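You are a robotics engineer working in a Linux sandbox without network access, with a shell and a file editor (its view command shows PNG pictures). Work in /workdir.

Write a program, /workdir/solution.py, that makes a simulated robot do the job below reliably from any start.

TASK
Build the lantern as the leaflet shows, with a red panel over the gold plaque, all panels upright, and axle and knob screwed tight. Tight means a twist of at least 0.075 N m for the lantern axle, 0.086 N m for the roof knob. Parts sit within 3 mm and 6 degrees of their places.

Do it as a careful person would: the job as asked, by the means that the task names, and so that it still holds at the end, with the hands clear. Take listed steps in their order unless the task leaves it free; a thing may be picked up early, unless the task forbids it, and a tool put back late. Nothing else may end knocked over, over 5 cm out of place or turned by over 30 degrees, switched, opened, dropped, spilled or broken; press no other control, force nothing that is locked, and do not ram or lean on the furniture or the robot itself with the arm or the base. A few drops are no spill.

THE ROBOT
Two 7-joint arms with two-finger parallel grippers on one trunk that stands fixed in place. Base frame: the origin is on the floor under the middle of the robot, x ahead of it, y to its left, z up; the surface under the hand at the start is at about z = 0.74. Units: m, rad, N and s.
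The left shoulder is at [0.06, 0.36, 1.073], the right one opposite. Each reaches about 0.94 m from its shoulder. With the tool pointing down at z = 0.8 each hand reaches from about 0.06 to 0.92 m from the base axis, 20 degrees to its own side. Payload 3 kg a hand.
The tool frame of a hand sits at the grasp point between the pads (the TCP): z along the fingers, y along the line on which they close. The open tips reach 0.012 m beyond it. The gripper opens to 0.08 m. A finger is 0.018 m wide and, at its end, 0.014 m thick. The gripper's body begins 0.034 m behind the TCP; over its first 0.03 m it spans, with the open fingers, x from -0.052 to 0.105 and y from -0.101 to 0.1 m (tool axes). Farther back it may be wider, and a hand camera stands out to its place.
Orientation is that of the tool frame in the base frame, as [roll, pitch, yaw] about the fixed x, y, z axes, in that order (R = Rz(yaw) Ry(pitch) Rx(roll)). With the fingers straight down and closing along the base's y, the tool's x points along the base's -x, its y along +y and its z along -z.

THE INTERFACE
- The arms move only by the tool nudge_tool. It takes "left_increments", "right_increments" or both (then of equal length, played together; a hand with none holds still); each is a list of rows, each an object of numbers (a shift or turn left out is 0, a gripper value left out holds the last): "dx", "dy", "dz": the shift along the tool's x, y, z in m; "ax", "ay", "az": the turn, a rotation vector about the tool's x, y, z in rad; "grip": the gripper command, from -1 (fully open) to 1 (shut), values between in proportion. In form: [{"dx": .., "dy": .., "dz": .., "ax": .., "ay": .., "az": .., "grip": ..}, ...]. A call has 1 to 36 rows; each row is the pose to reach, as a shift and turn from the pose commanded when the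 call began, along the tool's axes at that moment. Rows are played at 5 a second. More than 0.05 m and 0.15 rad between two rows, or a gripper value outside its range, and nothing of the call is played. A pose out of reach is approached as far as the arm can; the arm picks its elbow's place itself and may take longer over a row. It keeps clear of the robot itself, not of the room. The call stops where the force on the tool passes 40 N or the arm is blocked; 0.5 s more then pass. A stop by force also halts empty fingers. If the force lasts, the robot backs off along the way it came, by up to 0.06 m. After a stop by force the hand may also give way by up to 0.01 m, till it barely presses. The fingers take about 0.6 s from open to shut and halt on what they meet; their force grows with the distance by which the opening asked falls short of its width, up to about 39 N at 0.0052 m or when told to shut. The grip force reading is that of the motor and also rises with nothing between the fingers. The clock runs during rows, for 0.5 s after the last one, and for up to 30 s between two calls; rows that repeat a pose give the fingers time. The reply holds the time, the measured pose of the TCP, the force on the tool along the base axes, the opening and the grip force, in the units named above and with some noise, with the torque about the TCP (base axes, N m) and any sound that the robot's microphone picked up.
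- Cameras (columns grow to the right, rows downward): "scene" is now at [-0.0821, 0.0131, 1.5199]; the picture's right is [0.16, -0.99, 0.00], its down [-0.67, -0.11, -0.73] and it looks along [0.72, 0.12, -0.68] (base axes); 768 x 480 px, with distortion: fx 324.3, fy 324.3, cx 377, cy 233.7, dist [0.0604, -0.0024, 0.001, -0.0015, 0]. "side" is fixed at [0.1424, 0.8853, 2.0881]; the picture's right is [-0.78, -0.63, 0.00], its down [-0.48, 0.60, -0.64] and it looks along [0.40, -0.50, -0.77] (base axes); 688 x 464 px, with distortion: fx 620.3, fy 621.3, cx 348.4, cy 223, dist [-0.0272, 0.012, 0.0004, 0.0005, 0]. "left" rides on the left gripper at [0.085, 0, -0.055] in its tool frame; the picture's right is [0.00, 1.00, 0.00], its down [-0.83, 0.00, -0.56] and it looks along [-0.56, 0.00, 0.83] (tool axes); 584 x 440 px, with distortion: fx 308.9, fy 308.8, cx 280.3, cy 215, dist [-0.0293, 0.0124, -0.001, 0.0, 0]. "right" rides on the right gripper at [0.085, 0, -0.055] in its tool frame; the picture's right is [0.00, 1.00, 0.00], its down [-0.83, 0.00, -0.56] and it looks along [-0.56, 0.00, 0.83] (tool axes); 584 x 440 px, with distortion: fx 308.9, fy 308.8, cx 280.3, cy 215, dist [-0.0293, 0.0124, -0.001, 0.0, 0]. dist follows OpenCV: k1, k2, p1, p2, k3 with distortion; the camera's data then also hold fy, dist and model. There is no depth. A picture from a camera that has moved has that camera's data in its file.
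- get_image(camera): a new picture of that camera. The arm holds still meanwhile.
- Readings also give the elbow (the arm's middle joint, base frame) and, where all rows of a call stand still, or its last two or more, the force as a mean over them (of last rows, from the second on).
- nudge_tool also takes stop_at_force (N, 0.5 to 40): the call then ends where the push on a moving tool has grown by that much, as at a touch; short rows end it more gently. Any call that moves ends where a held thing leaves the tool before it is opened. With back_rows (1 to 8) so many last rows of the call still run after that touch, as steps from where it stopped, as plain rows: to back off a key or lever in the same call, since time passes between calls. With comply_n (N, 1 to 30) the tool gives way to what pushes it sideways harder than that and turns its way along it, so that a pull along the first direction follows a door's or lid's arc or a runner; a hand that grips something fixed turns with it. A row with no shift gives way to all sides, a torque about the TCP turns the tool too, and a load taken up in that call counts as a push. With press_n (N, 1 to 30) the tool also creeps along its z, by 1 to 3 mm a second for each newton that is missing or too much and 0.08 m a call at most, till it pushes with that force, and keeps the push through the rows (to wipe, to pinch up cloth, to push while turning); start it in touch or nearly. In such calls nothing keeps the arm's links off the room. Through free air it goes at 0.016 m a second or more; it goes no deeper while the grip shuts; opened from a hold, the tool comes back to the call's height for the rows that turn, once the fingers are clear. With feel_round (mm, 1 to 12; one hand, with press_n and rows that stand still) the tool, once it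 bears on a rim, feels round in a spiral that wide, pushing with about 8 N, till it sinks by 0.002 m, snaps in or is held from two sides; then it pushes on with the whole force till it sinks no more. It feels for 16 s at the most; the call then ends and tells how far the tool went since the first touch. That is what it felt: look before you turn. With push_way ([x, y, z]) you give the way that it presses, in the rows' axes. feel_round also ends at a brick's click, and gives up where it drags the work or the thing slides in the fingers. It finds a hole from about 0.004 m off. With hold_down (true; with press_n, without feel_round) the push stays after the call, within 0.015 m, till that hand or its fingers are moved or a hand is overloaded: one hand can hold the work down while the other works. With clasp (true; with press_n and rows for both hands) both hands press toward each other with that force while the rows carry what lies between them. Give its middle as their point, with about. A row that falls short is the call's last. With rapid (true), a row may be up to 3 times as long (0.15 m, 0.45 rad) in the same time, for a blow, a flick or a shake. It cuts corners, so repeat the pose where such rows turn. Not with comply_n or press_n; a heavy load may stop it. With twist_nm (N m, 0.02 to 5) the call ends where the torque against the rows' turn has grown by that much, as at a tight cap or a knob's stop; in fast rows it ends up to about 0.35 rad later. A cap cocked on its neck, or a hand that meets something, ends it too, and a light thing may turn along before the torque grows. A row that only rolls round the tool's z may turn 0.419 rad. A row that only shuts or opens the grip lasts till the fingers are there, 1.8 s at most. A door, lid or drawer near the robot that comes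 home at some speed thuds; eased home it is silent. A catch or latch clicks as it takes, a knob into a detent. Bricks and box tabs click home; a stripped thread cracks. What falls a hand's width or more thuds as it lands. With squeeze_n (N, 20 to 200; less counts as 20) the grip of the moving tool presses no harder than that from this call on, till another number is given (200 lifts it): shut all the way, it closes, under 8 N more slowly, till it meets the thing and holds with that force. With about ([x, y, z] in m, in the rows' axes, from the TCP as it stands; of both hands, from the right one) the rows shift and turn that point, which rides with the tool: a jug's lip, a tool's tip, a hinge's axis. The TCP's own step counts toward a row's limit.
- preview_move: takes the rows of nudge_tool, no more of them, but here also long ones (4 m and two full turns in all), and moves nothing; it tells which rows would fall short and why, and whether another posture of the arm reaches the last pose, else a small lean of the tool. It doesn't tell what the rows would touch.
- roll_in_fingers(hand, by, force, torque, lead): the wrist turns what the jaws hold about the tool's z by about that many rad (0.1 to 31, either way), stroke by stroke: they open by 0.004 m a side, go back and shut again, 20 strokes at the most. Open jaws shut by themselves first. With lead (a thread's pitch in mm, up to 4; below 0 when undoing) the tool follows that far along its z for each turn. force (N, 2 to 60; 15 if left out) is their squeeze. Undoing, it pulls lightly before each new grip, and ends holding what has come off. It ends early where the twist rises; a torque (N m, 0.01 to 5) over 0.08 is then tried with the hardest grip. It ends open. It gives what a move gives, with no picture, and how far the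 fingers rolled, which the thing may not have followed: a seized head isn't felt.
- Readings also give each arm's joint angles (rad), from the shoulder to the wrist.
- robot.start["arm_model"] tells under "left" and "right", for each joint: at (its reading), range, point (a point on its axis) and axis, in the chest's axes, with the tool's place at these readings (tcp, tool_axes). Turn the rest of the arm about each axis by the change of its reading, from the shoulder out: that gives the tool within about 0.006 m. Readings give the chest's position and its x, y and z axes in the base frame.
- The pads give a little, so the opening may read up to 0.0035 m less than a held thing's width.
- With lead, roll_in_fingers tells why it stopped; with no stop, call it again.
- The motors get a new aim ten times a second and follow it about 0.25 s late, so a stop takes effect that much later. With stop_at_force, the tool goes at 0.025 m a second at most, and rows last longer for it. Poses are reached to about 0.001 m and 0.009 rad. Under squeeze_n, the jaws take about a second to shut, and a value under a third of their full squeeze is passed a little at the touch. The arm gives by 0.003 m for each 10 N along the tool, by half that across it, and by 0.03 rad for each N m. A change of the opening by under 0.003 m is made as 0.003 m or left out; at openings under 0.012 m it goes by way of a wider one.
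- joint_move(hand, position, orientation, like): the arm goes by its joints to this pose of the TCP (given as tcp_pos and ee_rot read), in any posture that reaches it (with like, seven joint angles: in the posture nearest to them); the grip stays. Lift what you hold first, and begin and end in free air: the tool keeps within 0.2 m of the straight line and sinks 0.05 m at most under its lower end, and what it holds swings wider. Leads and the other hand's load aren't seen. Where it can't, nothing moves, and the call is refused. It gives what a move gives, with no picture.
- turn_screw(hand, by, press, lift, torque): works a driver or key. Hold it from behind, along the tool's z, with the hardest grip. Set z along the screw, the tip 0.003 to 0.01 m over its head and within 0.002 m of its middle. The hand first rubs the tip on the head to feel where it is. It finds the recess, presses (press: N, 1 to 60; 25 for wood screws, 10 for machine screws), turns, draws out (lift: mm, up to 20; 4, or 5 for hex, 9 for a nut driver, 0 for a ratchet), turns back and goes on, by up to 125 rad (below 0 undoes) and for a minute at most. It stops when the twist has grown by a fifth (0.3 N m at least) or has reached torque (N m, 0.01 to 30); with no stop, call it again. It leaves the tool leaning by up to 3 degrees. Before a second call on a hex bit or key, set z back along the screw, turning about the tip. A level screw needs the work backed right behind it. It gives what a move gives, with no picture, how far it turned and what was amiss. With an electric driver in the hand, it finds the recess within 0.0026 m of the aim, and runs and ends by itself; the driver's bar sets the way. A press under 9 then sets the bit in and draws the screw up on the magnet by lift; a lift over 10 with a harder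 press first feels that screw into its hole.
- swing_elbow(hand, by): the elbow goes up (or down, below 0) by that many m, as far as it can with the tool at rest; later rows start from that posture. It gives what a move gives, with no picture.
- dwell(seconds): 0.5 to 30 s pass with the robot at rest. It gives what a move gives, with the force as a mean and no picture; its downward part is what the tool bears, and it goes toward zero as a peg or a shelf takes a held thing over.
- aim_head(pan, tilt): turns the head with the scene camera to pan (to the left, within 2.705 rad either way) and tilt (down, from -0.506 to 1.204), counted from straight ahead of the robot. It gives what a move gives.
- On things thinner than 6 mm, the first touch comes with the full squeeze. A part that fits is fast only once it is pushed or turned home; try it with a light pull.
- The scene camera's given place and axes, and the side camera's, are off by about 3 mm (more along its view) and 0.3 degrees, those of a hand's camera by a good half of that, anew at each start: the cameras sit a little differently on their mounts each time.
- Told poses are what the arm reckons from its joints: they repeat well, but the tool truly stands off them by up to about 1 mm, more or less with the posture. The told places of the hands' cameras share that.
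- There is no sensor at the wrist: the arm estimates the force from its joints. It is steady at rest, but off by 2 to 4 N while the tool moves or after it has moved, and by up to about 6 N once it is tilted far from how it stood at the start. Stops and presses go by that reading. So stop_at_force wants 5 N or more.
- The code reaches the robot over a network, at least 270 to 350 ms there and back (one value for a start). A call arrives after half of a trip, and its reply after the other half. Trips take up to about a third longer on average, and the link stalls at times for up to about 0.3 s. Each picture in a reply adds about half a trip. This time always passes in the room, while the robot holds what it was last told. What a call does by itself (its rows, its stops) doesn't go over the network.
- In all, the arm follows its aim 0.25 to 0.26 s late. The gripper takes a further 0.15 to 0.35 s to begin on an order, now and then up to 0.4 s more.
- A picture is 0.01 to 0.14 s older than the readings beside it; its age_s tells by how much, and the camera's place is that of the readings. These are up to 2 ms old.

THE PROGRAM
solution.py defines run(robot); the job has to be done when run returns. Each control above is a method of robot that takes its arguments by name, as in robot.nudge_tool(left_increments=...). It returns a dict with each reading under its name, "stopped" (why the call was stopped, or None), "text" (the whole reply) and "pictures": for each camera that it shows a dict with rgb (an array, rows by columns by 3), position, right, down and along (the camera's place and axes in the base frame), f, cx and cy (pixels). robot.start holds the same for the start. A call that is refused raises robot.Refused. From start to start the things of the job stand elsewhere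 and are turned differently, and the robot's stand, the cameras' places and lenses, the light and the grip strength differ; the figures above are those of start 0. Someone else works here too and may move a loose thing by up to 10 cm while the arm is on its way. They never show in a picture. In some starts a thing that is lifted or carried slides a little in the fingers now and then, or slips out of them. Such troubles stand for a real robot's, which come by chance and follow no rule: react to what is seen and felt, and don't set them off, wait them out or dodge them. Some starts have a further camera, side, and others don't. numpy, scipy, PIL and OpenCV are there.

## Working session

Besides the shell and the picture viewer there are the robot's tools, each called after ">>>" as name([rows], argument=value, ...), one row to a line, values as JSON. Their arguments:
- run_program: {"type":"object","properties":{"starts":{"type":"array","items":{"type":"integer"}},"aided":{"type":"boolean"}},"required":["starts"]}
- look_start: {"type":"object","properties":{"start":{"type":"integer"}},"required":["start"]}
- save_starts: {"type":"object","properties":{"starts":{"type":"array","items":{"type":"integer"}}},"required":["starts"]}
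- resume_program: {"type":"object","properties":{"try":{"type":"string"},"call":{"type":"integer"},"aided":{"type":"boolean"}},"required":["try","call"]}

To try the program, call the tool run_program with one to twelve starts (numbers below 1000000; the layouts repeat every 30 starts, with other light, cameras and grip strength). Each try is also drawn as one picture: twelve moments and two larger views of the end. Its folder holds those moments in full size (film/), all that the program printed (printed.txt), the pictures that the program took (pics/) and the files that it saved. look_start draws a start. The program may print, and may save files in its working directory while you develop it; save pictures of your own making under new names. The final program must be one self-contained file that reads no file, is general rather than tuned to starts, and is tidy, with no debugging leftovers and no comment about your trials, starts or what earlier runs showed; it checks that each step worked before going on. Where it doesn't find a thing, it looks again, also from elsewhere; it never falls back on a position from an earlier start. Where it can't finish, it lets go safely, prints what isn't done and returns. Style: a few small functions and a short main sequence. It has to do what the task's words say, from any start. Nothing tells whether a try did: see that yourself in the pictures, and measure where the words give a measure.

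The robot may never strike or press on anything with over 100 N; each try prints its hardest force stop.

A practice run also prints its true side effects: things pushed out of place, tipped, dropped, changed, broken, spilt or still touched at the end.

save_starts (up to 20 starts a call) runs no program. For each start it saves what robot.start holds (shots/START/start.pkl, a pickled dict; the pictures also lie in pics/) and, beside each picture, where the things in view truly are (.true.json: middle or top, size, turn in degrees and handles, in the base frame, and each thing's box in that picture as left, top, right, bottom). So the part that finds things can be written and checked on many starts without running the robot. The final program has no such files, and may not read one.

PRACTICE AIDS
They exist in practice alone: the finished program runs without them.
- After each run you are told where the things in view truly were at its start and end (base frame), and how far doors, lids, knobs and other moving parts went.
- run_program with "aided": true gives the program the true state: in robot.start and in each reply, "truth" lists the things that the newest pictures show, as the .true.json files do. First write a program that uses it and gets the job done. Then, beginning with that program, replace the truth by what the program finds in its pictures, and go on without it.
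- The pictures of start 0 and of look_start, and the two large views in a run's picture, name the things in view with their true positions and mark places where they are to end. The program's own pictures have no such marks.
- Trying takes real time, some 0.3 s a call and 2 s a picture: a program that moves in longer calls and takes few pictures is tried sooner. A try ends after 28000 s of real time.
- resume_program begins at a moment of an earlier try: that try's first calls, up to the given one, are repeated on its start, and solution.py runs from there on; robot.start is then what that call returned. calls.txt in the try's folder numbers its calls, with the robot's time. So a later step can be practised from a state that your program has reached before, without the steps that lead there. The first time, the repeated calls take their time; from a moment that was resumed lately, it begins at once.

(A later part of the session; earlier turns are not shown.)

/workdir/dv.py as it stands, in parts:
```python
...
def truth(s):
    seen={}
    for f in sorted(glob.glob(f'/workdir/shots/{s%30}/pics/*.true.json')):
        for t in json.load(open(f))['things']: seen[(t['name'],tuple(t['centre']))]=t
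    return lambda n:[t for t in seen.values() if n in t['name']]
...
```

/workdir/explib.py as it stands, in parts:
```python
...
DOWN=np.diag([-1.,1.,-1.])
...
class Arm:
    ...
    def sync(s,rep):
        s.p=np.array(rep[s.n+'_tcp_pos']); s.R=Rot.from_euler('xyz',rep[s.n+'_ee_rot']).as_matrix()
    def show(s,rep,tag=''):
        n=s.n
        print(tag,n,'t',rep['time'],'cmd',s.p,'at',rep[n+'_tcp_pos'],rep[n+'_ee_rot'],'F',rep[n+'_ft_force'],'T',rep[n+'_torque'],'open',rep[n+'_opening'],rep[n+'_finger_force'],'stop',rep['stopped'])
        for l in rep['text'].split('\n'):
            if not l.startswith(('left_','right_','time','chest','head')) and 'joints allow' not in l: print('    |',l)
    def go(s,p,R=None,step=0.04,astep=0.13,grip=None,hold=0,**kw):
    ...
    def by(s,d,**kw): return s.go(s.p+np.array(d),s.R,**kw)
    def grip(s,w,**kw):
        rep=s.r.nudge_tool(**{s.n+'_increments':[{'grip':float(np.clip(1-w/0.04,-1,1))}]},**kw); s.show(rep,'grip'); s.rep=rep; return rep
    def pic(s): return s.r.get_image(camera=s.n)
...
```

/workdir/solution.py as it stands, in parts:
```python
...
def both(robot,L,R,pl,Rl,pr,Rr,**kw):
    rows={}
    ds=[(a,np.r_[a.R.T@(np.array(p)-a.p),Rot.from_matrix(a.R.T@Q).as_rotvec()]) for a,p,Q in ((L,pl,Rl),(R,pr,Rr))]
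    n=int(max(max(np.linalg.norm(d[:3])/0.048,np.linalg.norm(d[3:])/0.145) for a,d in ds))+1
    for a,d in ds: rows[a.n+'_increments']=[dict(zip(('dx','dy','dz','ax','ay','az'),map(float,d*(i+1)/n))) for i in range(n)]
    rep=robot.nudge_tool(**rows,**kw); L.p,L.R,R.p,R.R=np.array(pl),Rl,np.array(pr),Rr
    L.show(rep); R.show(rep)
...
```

View /workdir/tmp/a.png

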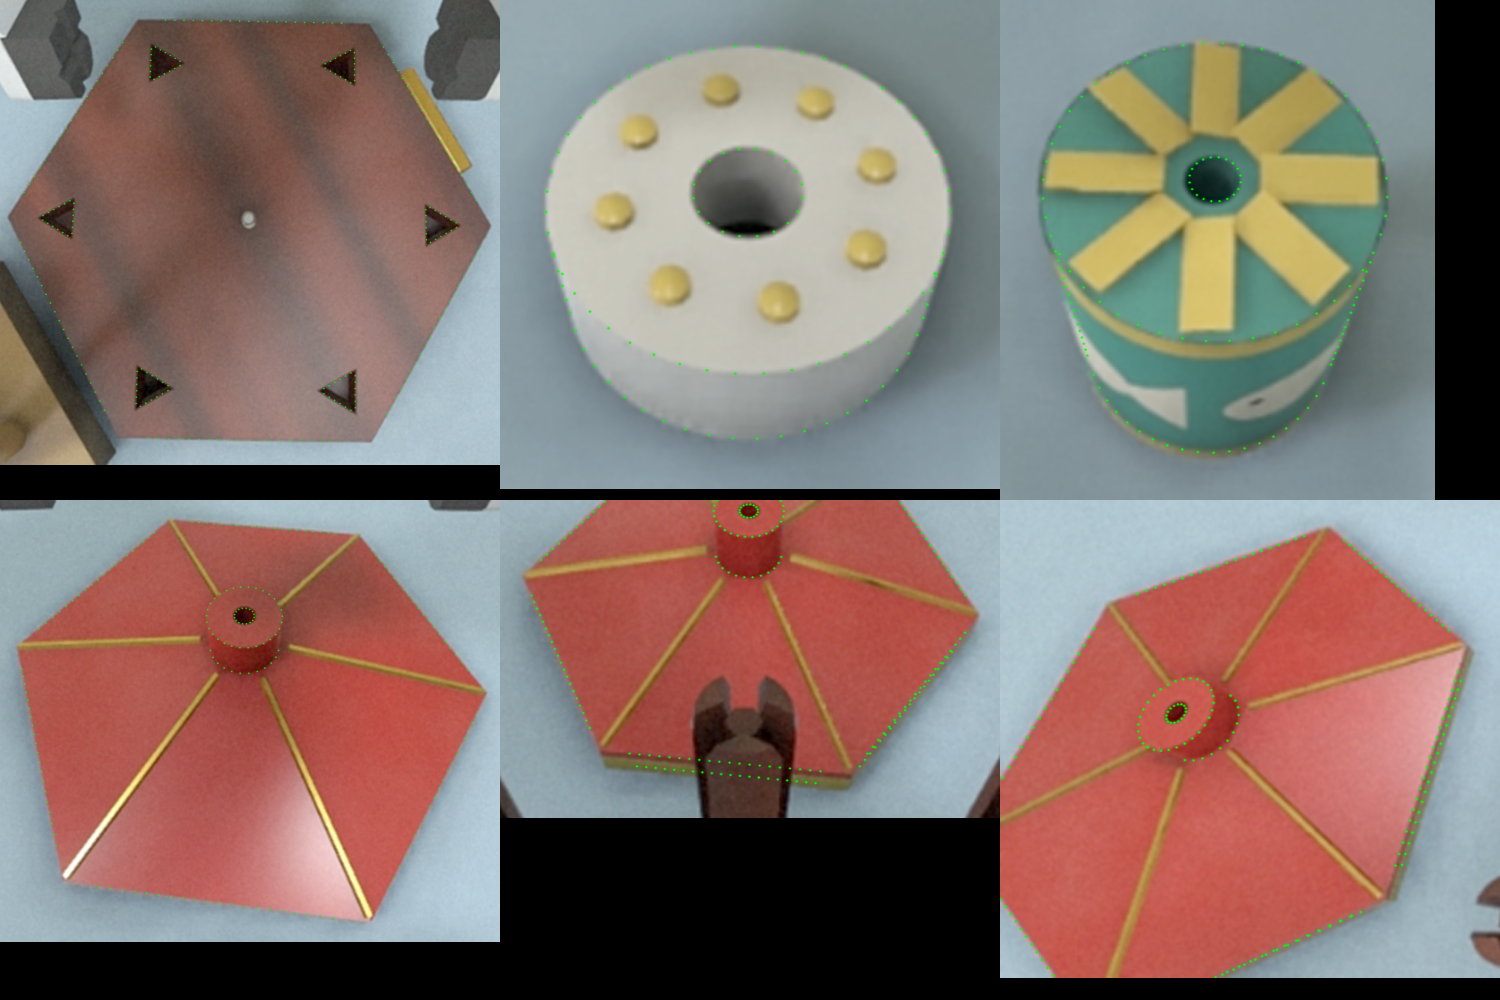

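```bash
cd /workdir && ls && cat explib.py && cat e.py && cat dv.py vw.py geo.py
```

```text
dv.py
e.py
explib.py
geo.py
pics
runs
shots
solution.py
src
start0
tmp
vw.py
import numpy as np, cv2, pickle, json
from scipy.spatial.transform import Rotation as Rot

def rz(a): return Rot.from_euler('z',a).as_matrix()
def ry(a): return Rot.from_euler('y',a).as_matrix()
def rx(a): return Rot.from_euler('x',a).as_matrix()
DOWN=np.diag([-1.,1.,-1.])
CAM=np.array([0.085,0,-0.055]); AL=np.array([-0.5625,0,0.8268])
np.set_printoptions(precision=4,suppress=True)
class Arm:
    def __init__(s,robot,name):
        s.r=robot; s.n=name; s.sync(robot.start)
    def sync(s,rep):
        s.p=np.array(rep[s.n+'_tcp_pos']); s.R=Rot.from_euler('xyz',rep[s.n+'_ee_rot']).as_matrix()
    def show(s,rep,tag=''):
        n=s.n
        print(tag,n,'t',rep['time'],'cmd',s.p,'at',rep[n+'_tcp_pos'],rep[n+'_ee_rot'],'F',rep[n+'_ft_force'],'T',rep[n+'_torque'],'open',rep[n+'_opening'],rep[n+'_finger_force'],'stop',rep['stopped'])
        for l in rep['text'].split('\n'):
            if not l.startswith(('left_','right_','time','chest','head')) and 'joints allow' not in l: print('    |',l)
    def go(s,p,R=None,step=0.04,astep=0.13,grip=None,hold=0,**kw):
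        R=s.R if R is None else R
        d=s.R.T@(np.array(p)-s.p); w=Rot.from_matrix(s.R.T@R).as_rotvec()
        n=int(max(np.linalg.norm(d)/step,np.linalg.norm(w)/astep))+1
        if n>36-hold:
            s.go((s.p+p)/2,s.R@Rot.from_rotvec(w/2).as_matrix(),step,astep,grip,**kw)
            return s.go(p,R,step,astep,grip,hold,**kw)
        rows=[dict(zip(('dx','dy','dz','ax','ay','az'),map(float,np.r_[d,w]*(i+1)/n))) for i in range(n)]
        rows+=[dict(rows[-1]) for _ in range(hold)]
        if grip is not None:
            for r in rows: r['grip']=grip
        rep=s.r.nudge_tool(**{s.n+'_increments':rows},**kw)
        s.p=np.array(p,float); s.R=R
        s.show(rep)
        if rep['stopped'] or 'out of reach' in rep['text'] or 'press_n' in kw: s.sync(rep)
        s.rep=rep
        return rep
    def by(s,d,**kw): return s.go(s.p+np.array(d),s.R,**kw)
    def grip(s,w,**kw):
        rep=s.r.nudge_tool(**{s.n+'_increments':[{'grip':float(np.clip(1-w/0.04,-1,1))}]},**kw); s.show(rep,'grip'); s.rep=rep; return rep
    def pic(s): return s.r.get_image(camera=s.n)
    def view(s,target,dist,yaw,pitch=0):
        R=rz(yaw)@ry(-pitch)@DOWN
        p=np.array(target)-R@AL*dist-R@CAM
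        s.go(p,R,hold=1)
        return s.pic()
def both(robot,L,R,pl,Rl,pr,Rr,**kw):
    rows={}
    ds=[(a,np.r_[a.R.T@(np.array(p)-a.p),Rot.from_matrix(a.R.T@Q).as_rotvec()]) for a,p,Q in ((L,pl,Rl),(R,pr,Rr))]
    n=int(max(max(np.linalg.norm(d[:3])/0.048,np.linalg.norm(d[3:])/0.145) for a,d in ds))+1
    for a,d in ds: rows[a.n+'_increments']=[dict(zip(('dx','dy','dz','ax','ay','az'),map(float,d*(i+1)/n))) for i in range(n)]
    rep=robot.nudge_tool(**rows,**kw); L.p,L.R,R.p,R.R=np.array(pl),Rl,np.array(pr),Rr
    L.show(rep); R.show(rep)
def run(robot):
    L=Arm(robot,'left'); R=Arm(robot,'right')
    Q=ry(0.35)@DOWN
    both(robot,L,R,[0.66,0.28,1.12],Q,[0.66,-0.2,1.12],Q)
    L.pic(); R.pic(); robot.get_image(camera='scene')
import pickle,glob,json,re,sys,time
for f in sorted(glob.glob('/workdir/src/[a-y]_*.py')): exec(compile(open(f).read(),f,'exec'))
from geo import load
np.set_printoptions(precision=4,suppress=True,linewidth=160)
def truth(s):
    seen={}
    for f in sorted(glob.glob(f'/workdir/shots/{s%30}/pics/*.true.json')):
        for t in json.load(open(f))['things']: seen[(t['name'],tuple(t['centre']))]=t
    return lambda n:[t for t in seen.values() if n in t['name']]
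def draw(v,rgb,samples,sc=2,col=(0,255,0),im=None,g=0.7):
    if im is None: im=cv2.resize((255*(rgb[:,:,::-1]/255.)**g).astype(np.uint8),None,fx=sc,fy=sc,interpolation=cv2.INTER_CUBIC)
    for q,s in zip(v.project(samples[0]),samples[3]):
        if s: cv2.circle(im,(int((q[0]+.5)*sc*16-8),int((q[1]+.5)*sc*16-8)),16,col,-1,cv2.LINE_AA,4)
    return im
import functools
@functools.cache
def cal(run,hand): return camera_error(load(run,'000_'+hand)) if hand in('left','right') else np.zeros(3)
def V(run,name):
    p=load(run,name); v=View(p,cal(run,name.split('_')[1])); v.rgb=p['rgb']; return v
def crop(v,samples,sc=3,pad=15,size=None,g=0.7):
    im=draw(v,v.rgb,samples,sc,g=g); q=v.project(samples[0]); a=np.clip(q.min(0)-pad,0,None)*sc; b=(q.max(0)+pad)*sc
    im=im[int(a[1]):int(b[1]),int(a[0]):int(b[0])][::-1,::-1]
    if size:
        k=size/max(im.shape[:2]); im=cv2.resize(im,None,fx=k,fy=k,interpolation=cv2.INTER_AREA)[:size,:size]; o=np.zeros((size,size,3),np.uint8); o[:im.shape[0],:im.shape[1]]=im; return o
    return im
def sheet(ims,cols,f='/workdir/tmp/a.png'):
    ims=list(ims)
    while len(ims)%cols: ims.append(ims[0]*0)
    cv2.imwrite(f,np.vstack([np.hstack(ims[i:i+cols]) for i in range(0,len(ims),cols)]))
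import sys,cv2,glob,numpy as np
# usage: vw.py run cams first n cols scale
run=sorted(glob.glob(f'runs/{sys.argv[1]}*'))[0]
fs=[f for f in sorted(glob.glob(run+'/pics/*.png'),key=lambda f:int(f.split('/')[-1].split('_')[0])) if any(c in f.split('/')[-1] for c in sys.argv[2].split(',')) and '/000_' not in f]
a,n,cols,sc=int(sys.argv[3]),int(sys.argv[4]),int(sys.argv[5]),float(sys.argv[6])
print(len(fs)); fs=fs[a:][:n]; print([f.split('/')[-1] for f in fs])
ims=[]
for f in fs:
    im=cv2.imread(f)
    if 'left' in f or 'right' in f: im=im[::-1,::-1]
    im=cv2.resize(im,(int(584*sc),int(440*sc)),interpolation=cv2.INTER_CUBIC)
    cv2.putText(im,f.split('/')[-1][:-4],(5,20),0,0.6,(0,0,255),2); ims.append(im)
while len(ims)%cols: ims.append(ims[0]*0)
cv2.imwrite('tmp/a.png',np.vstack([np.hstack(ims[i:i+cols]) for i in range(0,len(ims),cols)]))
import json,cv2,numpy as np,glob
np.set_printoptions(precision=4,suppress=True)
def load(run,name):
    d=glob.glob(f'/workdir/runs/{run}*')[0]
    p=json.load(open(f'{d}/pics/{name}.json'))
    p={k:(np.array(v) if isinstance(v,list) else v) for k,v in p.items()}
    p['rgb']=cv2.imread(f'{d}/pics/{name}.png')[:,:,::-1].copy()
    return p
def ray(p,u,v):
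    K=np.array([[p['f'],0,p['cx']],[0,p['fy'],p['cy']],[0,0,1]])
    x,y=cv2.undistortPoints(np.array([[[u,v]]],float),K,p['dist'])[0,0]
    r=p['along']+p['right']*x+p['down']*y; return p['position'],r/np.linalg.norm(r)
def onz(p,u,v,z):
    o,r=ray(p,u,v); return o+r*(z-o[2])/r[2]
def tri(rs):
    A=sum(np.eye(3)-np.outer(r,r) for o,r in rs); b=sum((np.eye(3)-np.outer(r,r))@o for o,r in rs); return np.linalg.solve(A,b)
def proj(p,X):
    X=np.asarray(X,float); c=(X-p['position'])@np.array([p['right'],p['down'],p['along']]).T
    x,y=c[...,0]/c[...,2],c[...,1]/c[...,2]; k1,k2,p1,p2,k3=p['dist']; r=x*x+y*y; s=1+r*(k1+r*(k2+r*k3))
    return np.stack([p['f']*(x*s+2*p1*x*y+p2*(r+2*x*x))+p['cx'],p['fy']*(y*s+p1*(r+2*y*y)+2*p2*x*y)+p['cy']],-1)
def rect(p,c,eu,ev,half,res,g=1.0,grid=0.005):
    """picture of the plane through c; eu to the right, ev up"""
    hu,hv=(half,half) if np.isscalar(half) else half
    u=np.arange(-hu,hu,res); v=np.arange(hv,-hv,-res)
    X=np.array(c)+u[None,:,None]*np.array(eu)+v[:,None,None]*np.array(ev)
    q=proj(p,X).astype(np.float32)
    im=cv2.remap(p['rgb'][:,:,::-1],q[...,0],q[...,1],cv2.INTER_CUBIC)
    im=(255*(im/255.)**g).astype(np.uint8)
    if grid:
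        for a in np.arange(-int(hu/grid),int(hu/grid)+1):
            for b in np.arange(-int(hv/grid),int(hv/grid)+1):
                cv2.circle(im,(int(round((a*grid+hu)/res)),int(round((hv-b*grid)/res))),1 if (a or b) else 3,(0,255,0),-1)
    return im
```

```bash
cd /workdir && cat src/a_head.py src/c_view.py src/d_models.py; ls runs shots/4 shots/4/pics
```

```text
"""Builds the stall lantern: axle, lamp, drum, posts, red and yellow panels, roof, knob."""
import cv2
import numpy as np
from scipy.spatial.transform import Rotation

X, Y, Z = np.eye(3)
PI = np.pi


class Trouble(Exception):
    """A step can't be finished."""


def turn(vector):
    return Rotation.from_rotvec(vector).as_matrix()


def rotvec(matrix):
    return Rotation.from_matrix(matrix).as_rotvec()


def heading(angle):
    angle = np.asarray(angle, float)
    return np.stack([np.cos(angle), np.sin(angle), 0 * angle], -1)


def bearing(vector):
    return np.arctan2(vector[1], vector[0])


def wrap(angle, period=2 * PI):
    return (angle + period / 2) % period - period / 2


def norm(vector):
    return np.linalg.norm(vector, axis=-1)


def unit(vector):
    return vector / np.maximum(norm(vector), 1e-9)[..., None]


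def at(point, z):
    return np.array([point[0], point[1], z])


class Pose:
    """A place p and axes R."""

    def __init__(self, p, R=np.eye(3)):
        self.p, self.R = np.array(p, float), R

    def __matmul__(self, other):
        if isinstance(other, Pose):
            return Pose(self @ other.p, self.R @ other.R)
        return np.asarray(other) @ self.R.T + self.p

    def inverse(self):
        return Pose(-self.p @ self.R, self.R.T)

    def shifted(self, vector):
        return Pose(self.p + vector, self.R)

    @property
    def yaw(self):
        return bearing(self.R[:, 0])


def standing(point, yaw=0.0):
    return Pose(point, turn(yaw * Z))


TABLE = 0.74
MOUNT = Pose((0.085, 0, -0.0555), turn((-0.4675, -0.4675, 1.5202)))  # a hand's camera, in the tool frame


# ---------------------------------------------------------------- pictures

class View:
    """A picture with its camera; colours are logarithms, so shade is an offset."""

    def __init__(self, picture, shift=(0, 0, 0)):
        self.camera = Pose(picture["position"], np.array([picture[k] for k in ("right", "down", "along")]).T)
        self.camera = self.camera.shifted(self.camera.R @ np.array(shift, float))
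        self.focal = np.array([picture["f"], picture.get("fy", picture["f"])])
        self.centre = np.array([picture["cx"], picture["cy"]])
        self.dist = picture.get("dist", np.zeros(5))
        self.colour = np.log(cv2.GaussianBlur(picture["rgb"].astype(np.float32), (0, 0), 0.7) + 12)
        self.free = np.ones(self.colour.shape[:2], np.float32)

    def project(self, points):
        local = self.camera.inverse() @ points
        xy = np.clip(local[..., :2] / np.maximum(local[..., 2:], 1e-3), -1.6, 1.6)
        x, y, r2 = xy[..., 0], xy[..., 1], (xy ** 2).sum(-1)
        k1, k2, p1, p2, k3 = self.dist
        xy = xy * (1 + r2 * (k1 + r2 * (k2 + r2 * k3)))[..., None]
        xy += np.stack([2 * p1 * x * y + p2 * (r2 + 2 * x * x), p1 * (r2 + 2 * y * y) + 2 * p2 * x * y], -1)
        return xy * self.focal + self.centre

    def sample(self, image, pixels):
        pixels = pixels.astype(np.float32)
        return cv2.remap(image, pixels[..., 0], pixels[..., 1], cv2.INTER_LINEAR)


def find_edges(view, points, tangents, contrast, reach):
    """For points on a model's edges: the normal in the picture, the edge's offset along it, its strength.

    contrast weighs the three colours so that they rise toward the right of the tangent; zeros take any edge.
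    """
    pixels = view.project(points)
    along = unit(view.project(points + 1e-4 * tangents) - pixels)
    normal = along[:, ::-1] * [-1, 1]
    steps = np.arange(-reach - 1.5, reach + 1.6, 0.5)
    line = pixels[:, None] + steps[:, None] * normal[:, None]
    profile = sum(view.sample(view.colour, line + side * along[:, None]) for side in (-1, 0, 1)) / 3
    rise = (profile[:, 4:] - profile[:, :-4]) / 2
    rise = np.where(contrast.any(1)[:, None], np.einsum("nsc,nc->ns", rise, contrast), norm(rise))
    peak = (rise[:, 1:-1] >= rise[:, :-2]) & (rise[:, 1:-1] >= rise[:, 2:])
    merit = peak * np.sqrt(rise[:, 1:-1].clip(0)) * np.exp(-0.5 * (steps[3:-3] / reach) ** 2)
    best, rows = merit.argmax(1) + 1, np.arange(len(points))
    before, top, after = (rise[rows, best + k] for k in (-1, 0, 1))
    offset = steps[2:-2][best] + np.clip(0.25 * (before - after) / np.minimum(before - 2 * top + after, -1e-6), -0.5, 0.5)
    seen = (view.sample(view.free, line[:, [0, len(steps) // 2, -1]]).min(1) > 0.99)
    return pixels + offset[:, None] * normal, normal, np.clip(top / 0.06 - 0.3, 0, 1) * (merit.max(1) > 0) * seen, seen


def fit(views, model, start, spread, reaches=(8, 5, 3, 2, 2)):
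    """Moves a model's parameters till its edges lie on the pictures' edges; also gives the share that do."""
    start, spread = np.array(start, float), np.array(spread, float)
    value = start.copy()
    for reach in reaches:
        rows, share, count = [], 0, 1e-6
        for view in views:
            points, tangents, contrast, shown = model(value, view)
            found, normal, weight, seen = find_edges(view, points, tangents, contrast, reach)
            pixels = view.project(points)
            slopes = [(view.project(model(value + step, view)[0]) - pixels) * 100 for step in np.diag(spread / 100)]
            gap = ((found - pixels) * normal).sum(1)
            rows.append(np.c_[(np.array(slopes) * normal).sum(2).T, gap, weight * shown])
            share += (weight * shown)[abs(gap) < 1.2].sum()
            count += (seen * shown).sum()
        rows = np.vstack(rows)
        slopes, gap, weight = rows[:, :-2], rows[:, -2], rows[:, -1]
        step = np.zeros(len(value))
        for scale in (0.6, 0.4, 0.25, 0.2):
            trust = weight / (1 + ((gap - slopes @ step) / (scale * reach)) ** 2) ** 2 / 2
            step = np.linalg.solve((slopes.T * trust) @ slopes + np.eye(len(value)),
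                                   (slopes.T * trust) @ gap + (start - value) / spread)
        value = value + step * spread
    return value, share / max(count, 20)


LIGHTER, BLUER, ANY = np.ones(3) / 3, np.array([-0.6, 0, 0.6]), np.zeros(3)


def edge(first, last, count, contrast=ANY, shown=True):
    """Samples of a straight edge: points, tangents, contrast and whether they show."""
    first, last = np.array(first, float), np.array(last, float)
    points = first + np.linspace(0.12, 0.88, count)[:, None] * (last - first)
    return points, np.tile(unit(last - first), (count, 1)), np.tile(contrast, (count, 1)), np.full(count, shown)


def join(parts, pose=Pose((0, 0, 0))):
    points, tangents, contrast, shown = (np.concatenate(column) for column in zip(*parts))
    return pose @ points, tangents @ pose.R.T, contrast, shown


def arc(centre, radius, count, contrast=ANY, first=0.0, last=2 * PI):
    """Samples of a level circle; seen from above, contrast rises outward."""
    angle = first + (np.arange(count) + 0.5) / count * (last - first)
    return centre + radius * heading(angle), heading(angle + PI / 2), np.tile(contrast, (count, 1)), np.full(count, True)


def polygon(centre, radius, sides, first, count, contrast=ANY):
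    corners = centre + radius * heading(first + np.arange(sides + 1) * 2 * PI / sides)
    return [edge(a, b, count, contrast) for a, b in zip(corners, corners[1:])]


def flanks(eye, radius, low, high, count, contrast=ANY):
    """The two outlines of an upright cylinder, for a camera at eye."""
    half = np.arccos(min(radius / norm(eye[:2]), 1))
    left, right = radius * heading(bearing(eye) - half), radius * heading(bearing(eye) + half)
    return [edge(left + high * Z, left + low * Z, count, contrast), edge(right + low * Z, right + high * Z, count, contrast)]


def near_rim(eye, radius, z, count, contrast=ANY):
    half = np.arccos(min(radius / norm(eye[:2]), 1))
    return arc(z * Z, radius, count, contrast, bearing(eye) - half, bearing(eye) + half)


def far_rim(eye, radius, z, count, contrast=ANY):
    half = np.arccos(min(radius / norm(eye[:2]), 1))
    return arc(z * Z, radius, count, contrast, bearing(eye) + half, bearing(eye) - half + 2 * PI)


def pad_edges(eye):
    """The outer edges of the open fingers' dark pads, in the tool frame."""
    parts = []
    for s in (1, -1):
        parts += [edge((0.0085, s * 0.0495, 0.0096), (0.0085, s * 0.0495, -0.0058), 16, -s * LIGHTER),
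                  edge((0.0085, s * 0.0481, -0.0058), (-0.0081, s * 0.0481, -0.0058), 14, -s * LIGHTER),
                  edge((0.0085, s * 0.042, 0.0096), (0.0085, s * 0.0495, 0.0096), 8, -s * LIGHTER),
                  edge((-0.0081, s * 0.0481, -0.0058), (-0.0081, s * 0.042, -0.0058), 8, -s * LIGHTER)]
    return parts


def camera_error(picture):
    """How far a hand's camera sits from its told place, in its own axes, by where it sees the pads."""
    view = View(picture)
    tool = view.camera @ MOUNT.inverse()
    tries = [fit([view], lambda x, _: join(pad_edges(None), tool.shifted(-view.camera.R @ x)), start, [0.003] * 3,
                 (14, 10, 6, 3, 2, 2)) for start in np.r_[[np.zeros(3)], 0.003 * np.eye(3), -0.003 * np.eye(3)]]
    return max(tries, key=lambda result: result[1])[0]


runs:
003_start0
004_start0
005_start4
006_start4
007_start30
007_start31
007_start32
007_start33
007_start34
007_start35

shots/4:
pics
start.pkl

shots/4/pics:
000_left.json
000_left.png
000_left.true.json
000_right.json
000_right.png
000_right.true.json
000_scene.json
000_scene.png
000_scene.true.json
000_side.json
000_side.png
000_side.true.json
```

>>> look_start(start=4)

```text
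time: 0.0
left_tcp_pos: [0.4564, 0.3065, 1.0423]
left_ee_rot: [-3.141, 0.0, -3.142]
left_ft_force: [0.0, 0.0, 0.0]
left_torque: [0.0, 0.0, 0.0]
left_opening: 0.0801
left_finger_force: 0.0
left_joint angles: [0.065, -0.417, 0.066, 2.58, 0.033, 0.979, 0.108]
left_elbow: [0.007, 0.358, 1.3951]
right_tcp_pos: [0.5425, -0.127, 1.0966]
right_ee_rot: [-3.142, 0.0, 3.142]
right_ft_force: [0.0, 0.0, 0.0]
right_torque: [0.0, 0.0, 0.0]
right_opening: 0.0801
right_finger_force: 0.0
right_joint angles: [0.37, -0.054, 0.079, 2.066, 0.005, 1.129, 0.447]
right_elbow: [0.118, -0.3301, 1.3929]
chest position: [-0.0, 0.0001, 1.0731]
chest axes: [[1.0, 0.0, 0.0], [0.0, 1.0, 0.0], [0.0, 0.0, 1.0]]
head pan, tilt: [0.051, 0.813]
pictures: runs/008_start4/pics/000_scene.png, runs/008_start4/pics/000_right.png, runs/008_start4/pics/000_left.png, runs/008_start4/pics/000_side.png
```

```bash
cd /workdir && python3 -c "
exec(open('dv.py').read())
for n in ['base','lamp','drum','post','panel','roof']:
    for t in truth(4)(n): print(t)
"; ls runs/005_start4/pics runs/006_start4/pics | tr '\n' ' '
```

```text
{'name': 'lantern base', 'centre': [0.632, 0.022, 0.759], 'size': [0.22, 0.199, 0.038], 'yaw': 0.0, 'tilt': 0, 'foot_top_z': [0.74, 0.778], 'box': [333, 187, 403, 256]}
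{'name': 'ring lamp', 'centre': [0.775, -0.132, 0.75], 'size': [0.054, 0.051, 0.02], 'yaw': -168.0, 'tilt': 0, 'foot_top_z': [0.74, 0.76], 'box': [295, 184, 313, 202]}
{'name': 'carp drum', 'centre': [0.731, -0.318, 0.775], 'size': [0.057, 0.054, 0.07], 'yaw': 178.0, 'tilt': 0, 'foot_top_z': [0.74, 0.81], 'box': [288, 124, 307, 152]}
{'name': 'grooved post', 'centre': [0.562, 0.405, 0.817], 'size': [0.024, 0.024, 0.139], 'yaw': 0.0, 'tilt': 0, 'foot_top_z': [0.748, 0.887], 'box': [446, 306, 464, 332]}
{'name': 'grooved post', 'centre': [0.562, 0.33, 0.817], 'size': [0.024, 0.024, 0.139], 'yaw': 0.0, 'tilt': 0, 'foot_top_z': [0.748, 0.887], 'box': [433, 279, 449, 306]}
{'name': 'grooved post', 'centre': [0.562, 0.255, 0.817], 'size': [0.024, 0.024, 0.139], 'yaw': 0.0, 'tilt': 0, 'foot_top_z': [0.748, 0.887], 'box': [421, 254, 436, 281]}
{'name': 'grooved post', 'centre': [0.628, 0.405, 0.817], 'size': [0.024, 0.024, 0.139], 'yaw': 0.0, 'tilt': 0, 'foot_top_z': [0.748, 0.887], 'box': [423, 315, 439, 341]}
{'name': 'grooved post', 'centre': [0.628, 0.33, 0.817], 'size': [0.024, 0.024, 0.139], 'yaw': 0.0, 'tilt': 0, 'foot_top_z': [0.748, 0.887], 'box': [410, 288, 425, 315]}
{'name': 'grooved post', 'centre': [0.628, 0.255, 0.817], 'size': [0.024, 0.024, 0.139], 'yaw': 0.0, 'tilt': 0, 'foot_top_z': [0.748, 0.887], 'box': [399, 262, 413, 290]}
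{'name': 'red silk panel', 'centre': [0.499, -0.233, 0.809], 'size': [0.075, 0.005, 0.123], 'yaw': -87.0, 'tilt': 2, 'foot_top_z': [0.748, 0.871], 'box': [371, 108, 383, 149]}
{'name': 'yellow silk panel', 'centre': [0.504, -0.343, 0.809], 'size': [0.075, 0.005, 0.123], 'yaw': -87.0, 'tilt': 2, 'foot_top_z': [0.748, 0.871], 'box': [355, 84, 367, 124]}
{'name': 'red silk panel', 'centre': [0.55, -0.23, 0.809], 'size': [0.075, 0.005, 0.123], 'yaw': -87.0, 'tilt': 2, 'foot_top_z': [0.748, 0.871], 'box': [355, 113, 367, 155]}
{'name': 'yellow silk panel', 'centre': [0.556, -0.34, 0.809], 'size': [0.075, 0.005, 0.123], 'yaw': -87.0, 'tilt': 2, 'foot_top_z': [0.748, 0.871], 'box': [340, 89, 353, 130]}
{'name': 'red silk panel', 'centre': [0.602, -0.228, 0.809], 'size': [0.075, 0.005, 0.123], 'yaw': -87.0, 'tilt': 2, 'foot_top_z': [0.748, 0.871], 'box': [339, 119, 353, 161]}
{'name': 'yellow silk panel', 'centre': [0.603, -0.338, 0.809], 'size': [0.075, 0.005, 0.123], 'yaw': -87.0, 'tilt': 2, 'foot_top_z': [0.748, 0.871], 'box': [328, 92, 339, 135]}
{'name': 'lantern roof', 'centre': [0.809, 0.328, 0.767], 'size': [0.224, 0.194, 0.055], 'yaw': 24.0, 'tilt': 0, 'foot_top_z': [0.74, 0.795], 'handles': [[0.809, 0.328, 0.786]], 'box': [309, 297, 393, 379]}
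runs/005_start4/pics: 000_left.json 000_left.png 000_right.json 000_right.png 000_scene.json 000_scene.png 000_side.json 000_side.png 005_left.json 005_left.png 007_left.json 007_left.png 009_left.json 009_left.png 013_left.json 013_left.png 016_left.json 016_left.png 018_left.json 018_left.png 021_left.json 021_left.png 025_left.json 025_left.png 027_left.json 027_left.png 030_left.json 030_left.png 034_left.json 034_left.png 038_right.json 038_right.png 042_right.json 042_right.png 047_right.json 047_right.png 051_right.json 051_right.png 054_right.json 054_right.png  runs/006_start4/pics: 000_left.json 000_left.png 000_right.json 000_right.png 000_scene.json 000_scene.png 000_side.json 000_side.png 006_left.json 006_left.png 009_left.json 009_left.png 012_left.json 012_left.png 015_left.json 015_left.png 018_right.json 018_right.png 020_right.json 020_right.png 023_right.json 023_right.png 026_right.json 026_right.png 029_right.json 029_right.png 032_right.json 032_right.png 034_right.json 034_right.png 037_right.json 037_right.png 
```

View /workdir/runs/008_start4/pics/000_side.png

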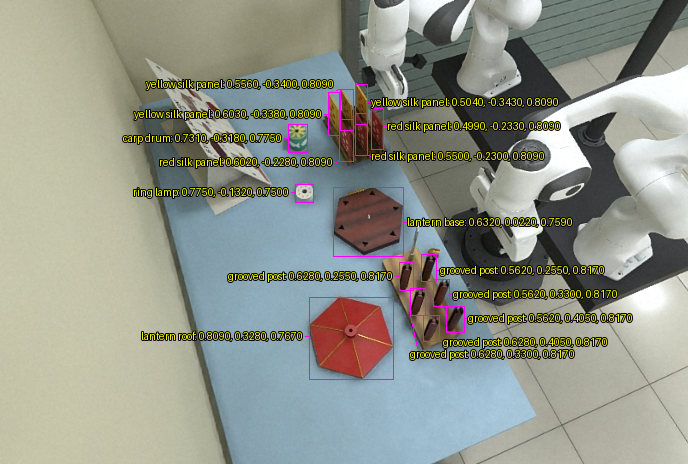

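View /workdir/runs/008_start4/pics/000_scene.png

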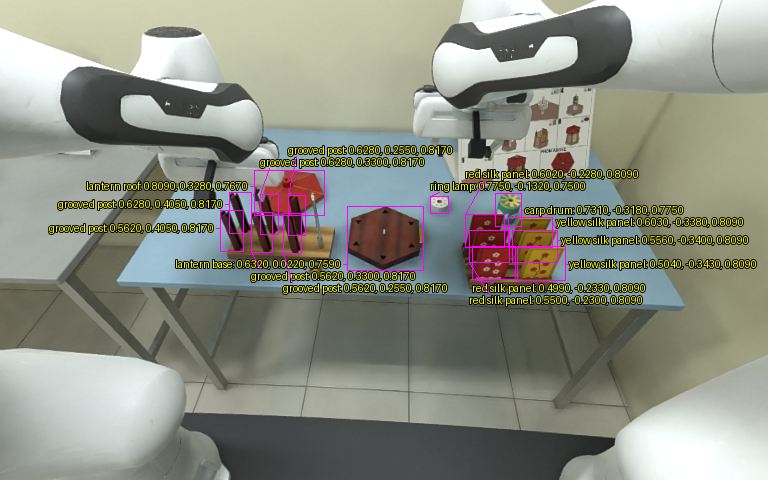

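```bash
cd /workdir && python3 vw.py 005 left,right 0 16 4 0.75
```

```text
16
['005_left.png', '007_left.png', '009_left.png', '013_left.png', '016_left.png', '018_left.png', '021_left.png', '025_left.png', '027_left.png', '030_left.png', '034_left.png', '038_right.png', '042_right.png', '047_right.png', '051_right.png', '054_right.png']
```

View /workdir/tmp/a.png

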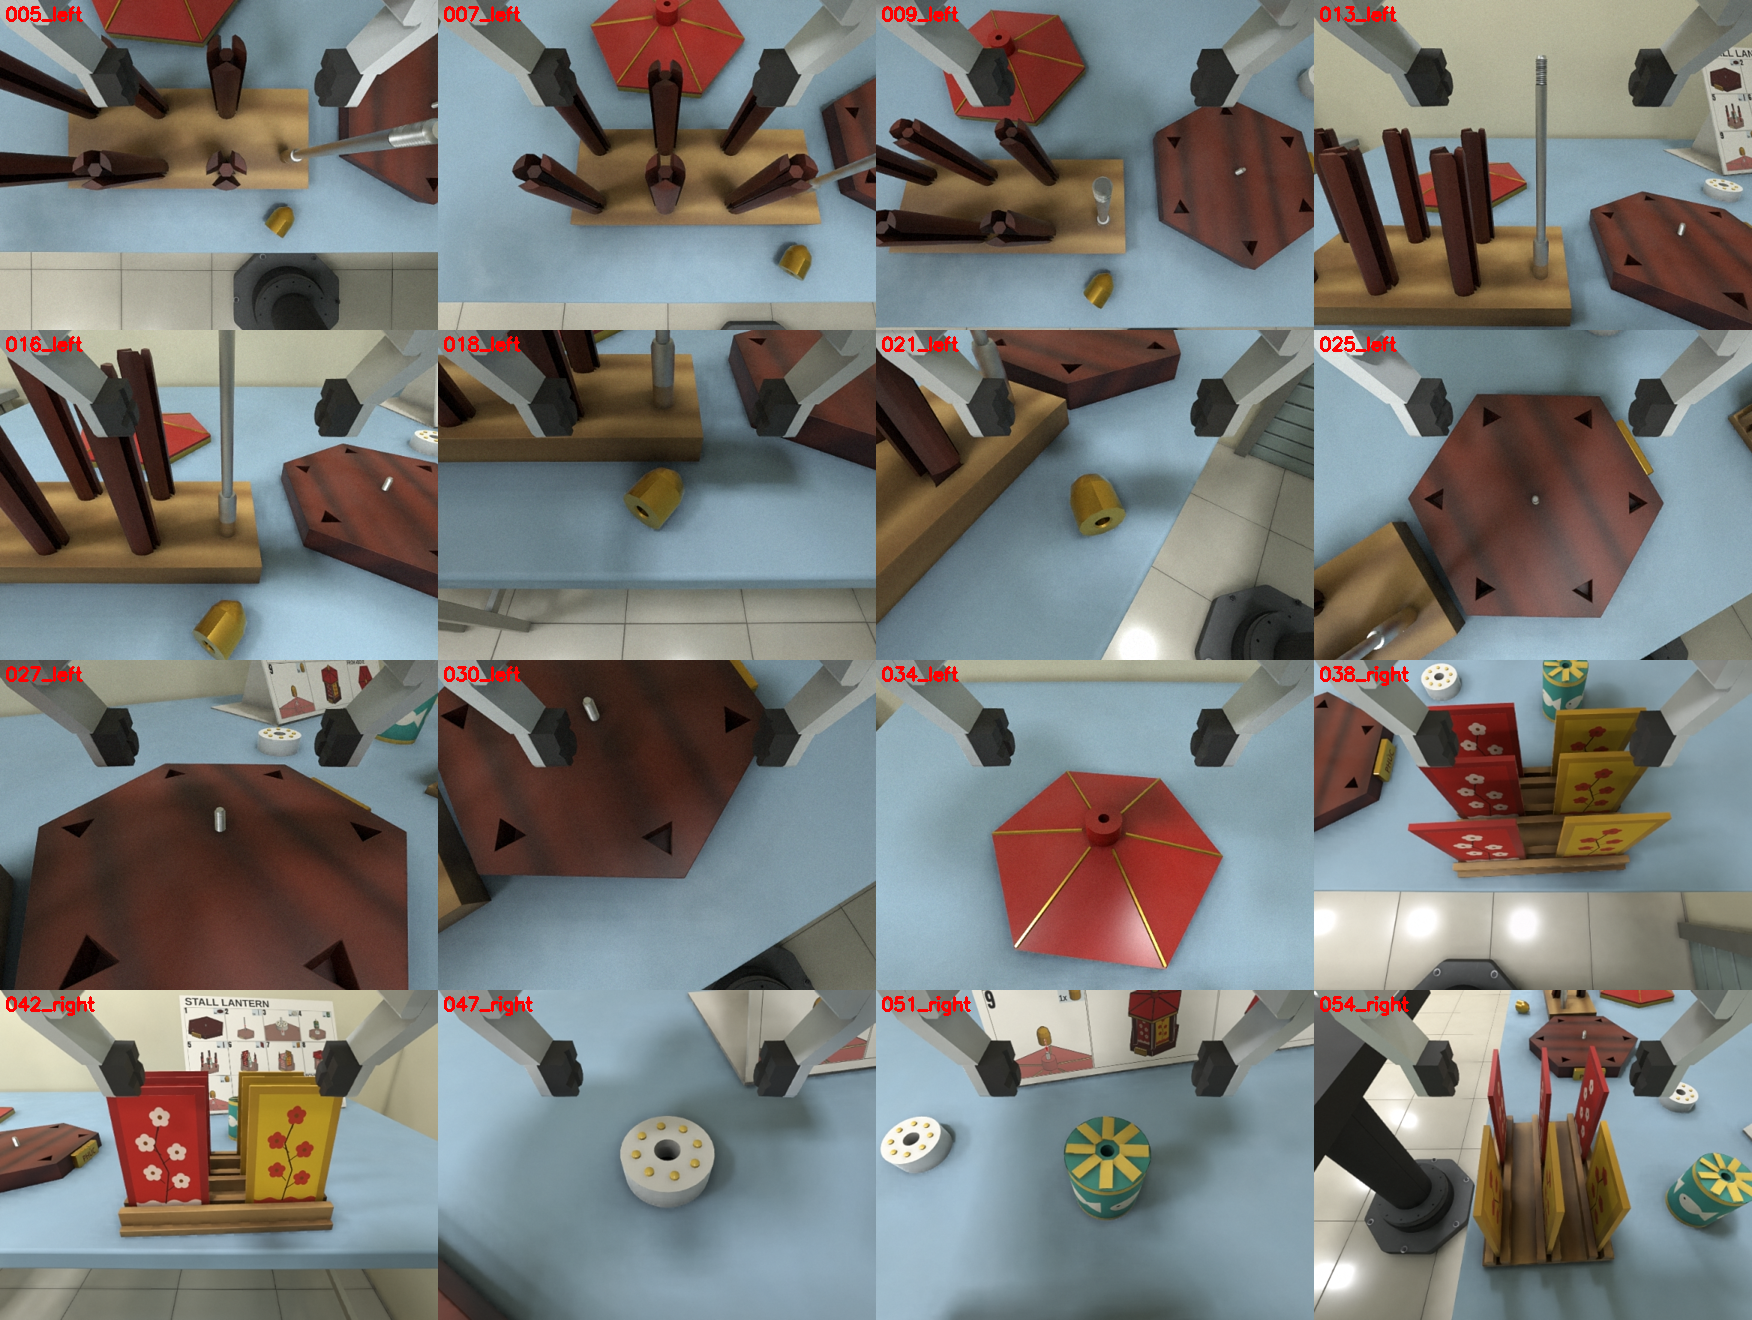

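```bash
cd /workdir && cat > e.py <<'EOF'
B=np.array([0.6319,0.026,0])
def run(robot):
    L=Arm(robot,'left'); R=Arm(robot,'right')
    both(robot,L,R,[0.573,0.19,1.0],DOWN,[0.6,-0.35,1.05],DOWN)
    L.pic()
    L.go([0.573,0.19,0.926],step=0.03,hold=1); L.pic()
    L.grip(0,squeeze_n=20); L.pic()
    L.by([0,0,0.05],step=0.02); L.pic()
    L.go(B+[0,0,0.96],hold=1); L.pic(); robot.get_image(camera='side')
    L.go(B+[0,0,0.92],step=0.005,stop_at_force=6); L.pic()
    rep=robot.roll_in_fingers(hand='left',by=31,lead=1.5,torque=0.1); L.show(rep); L.sync(rep)
    L.pic()
EOF
cat explib.py e.py > solution.py
```

```text
(no output)
```

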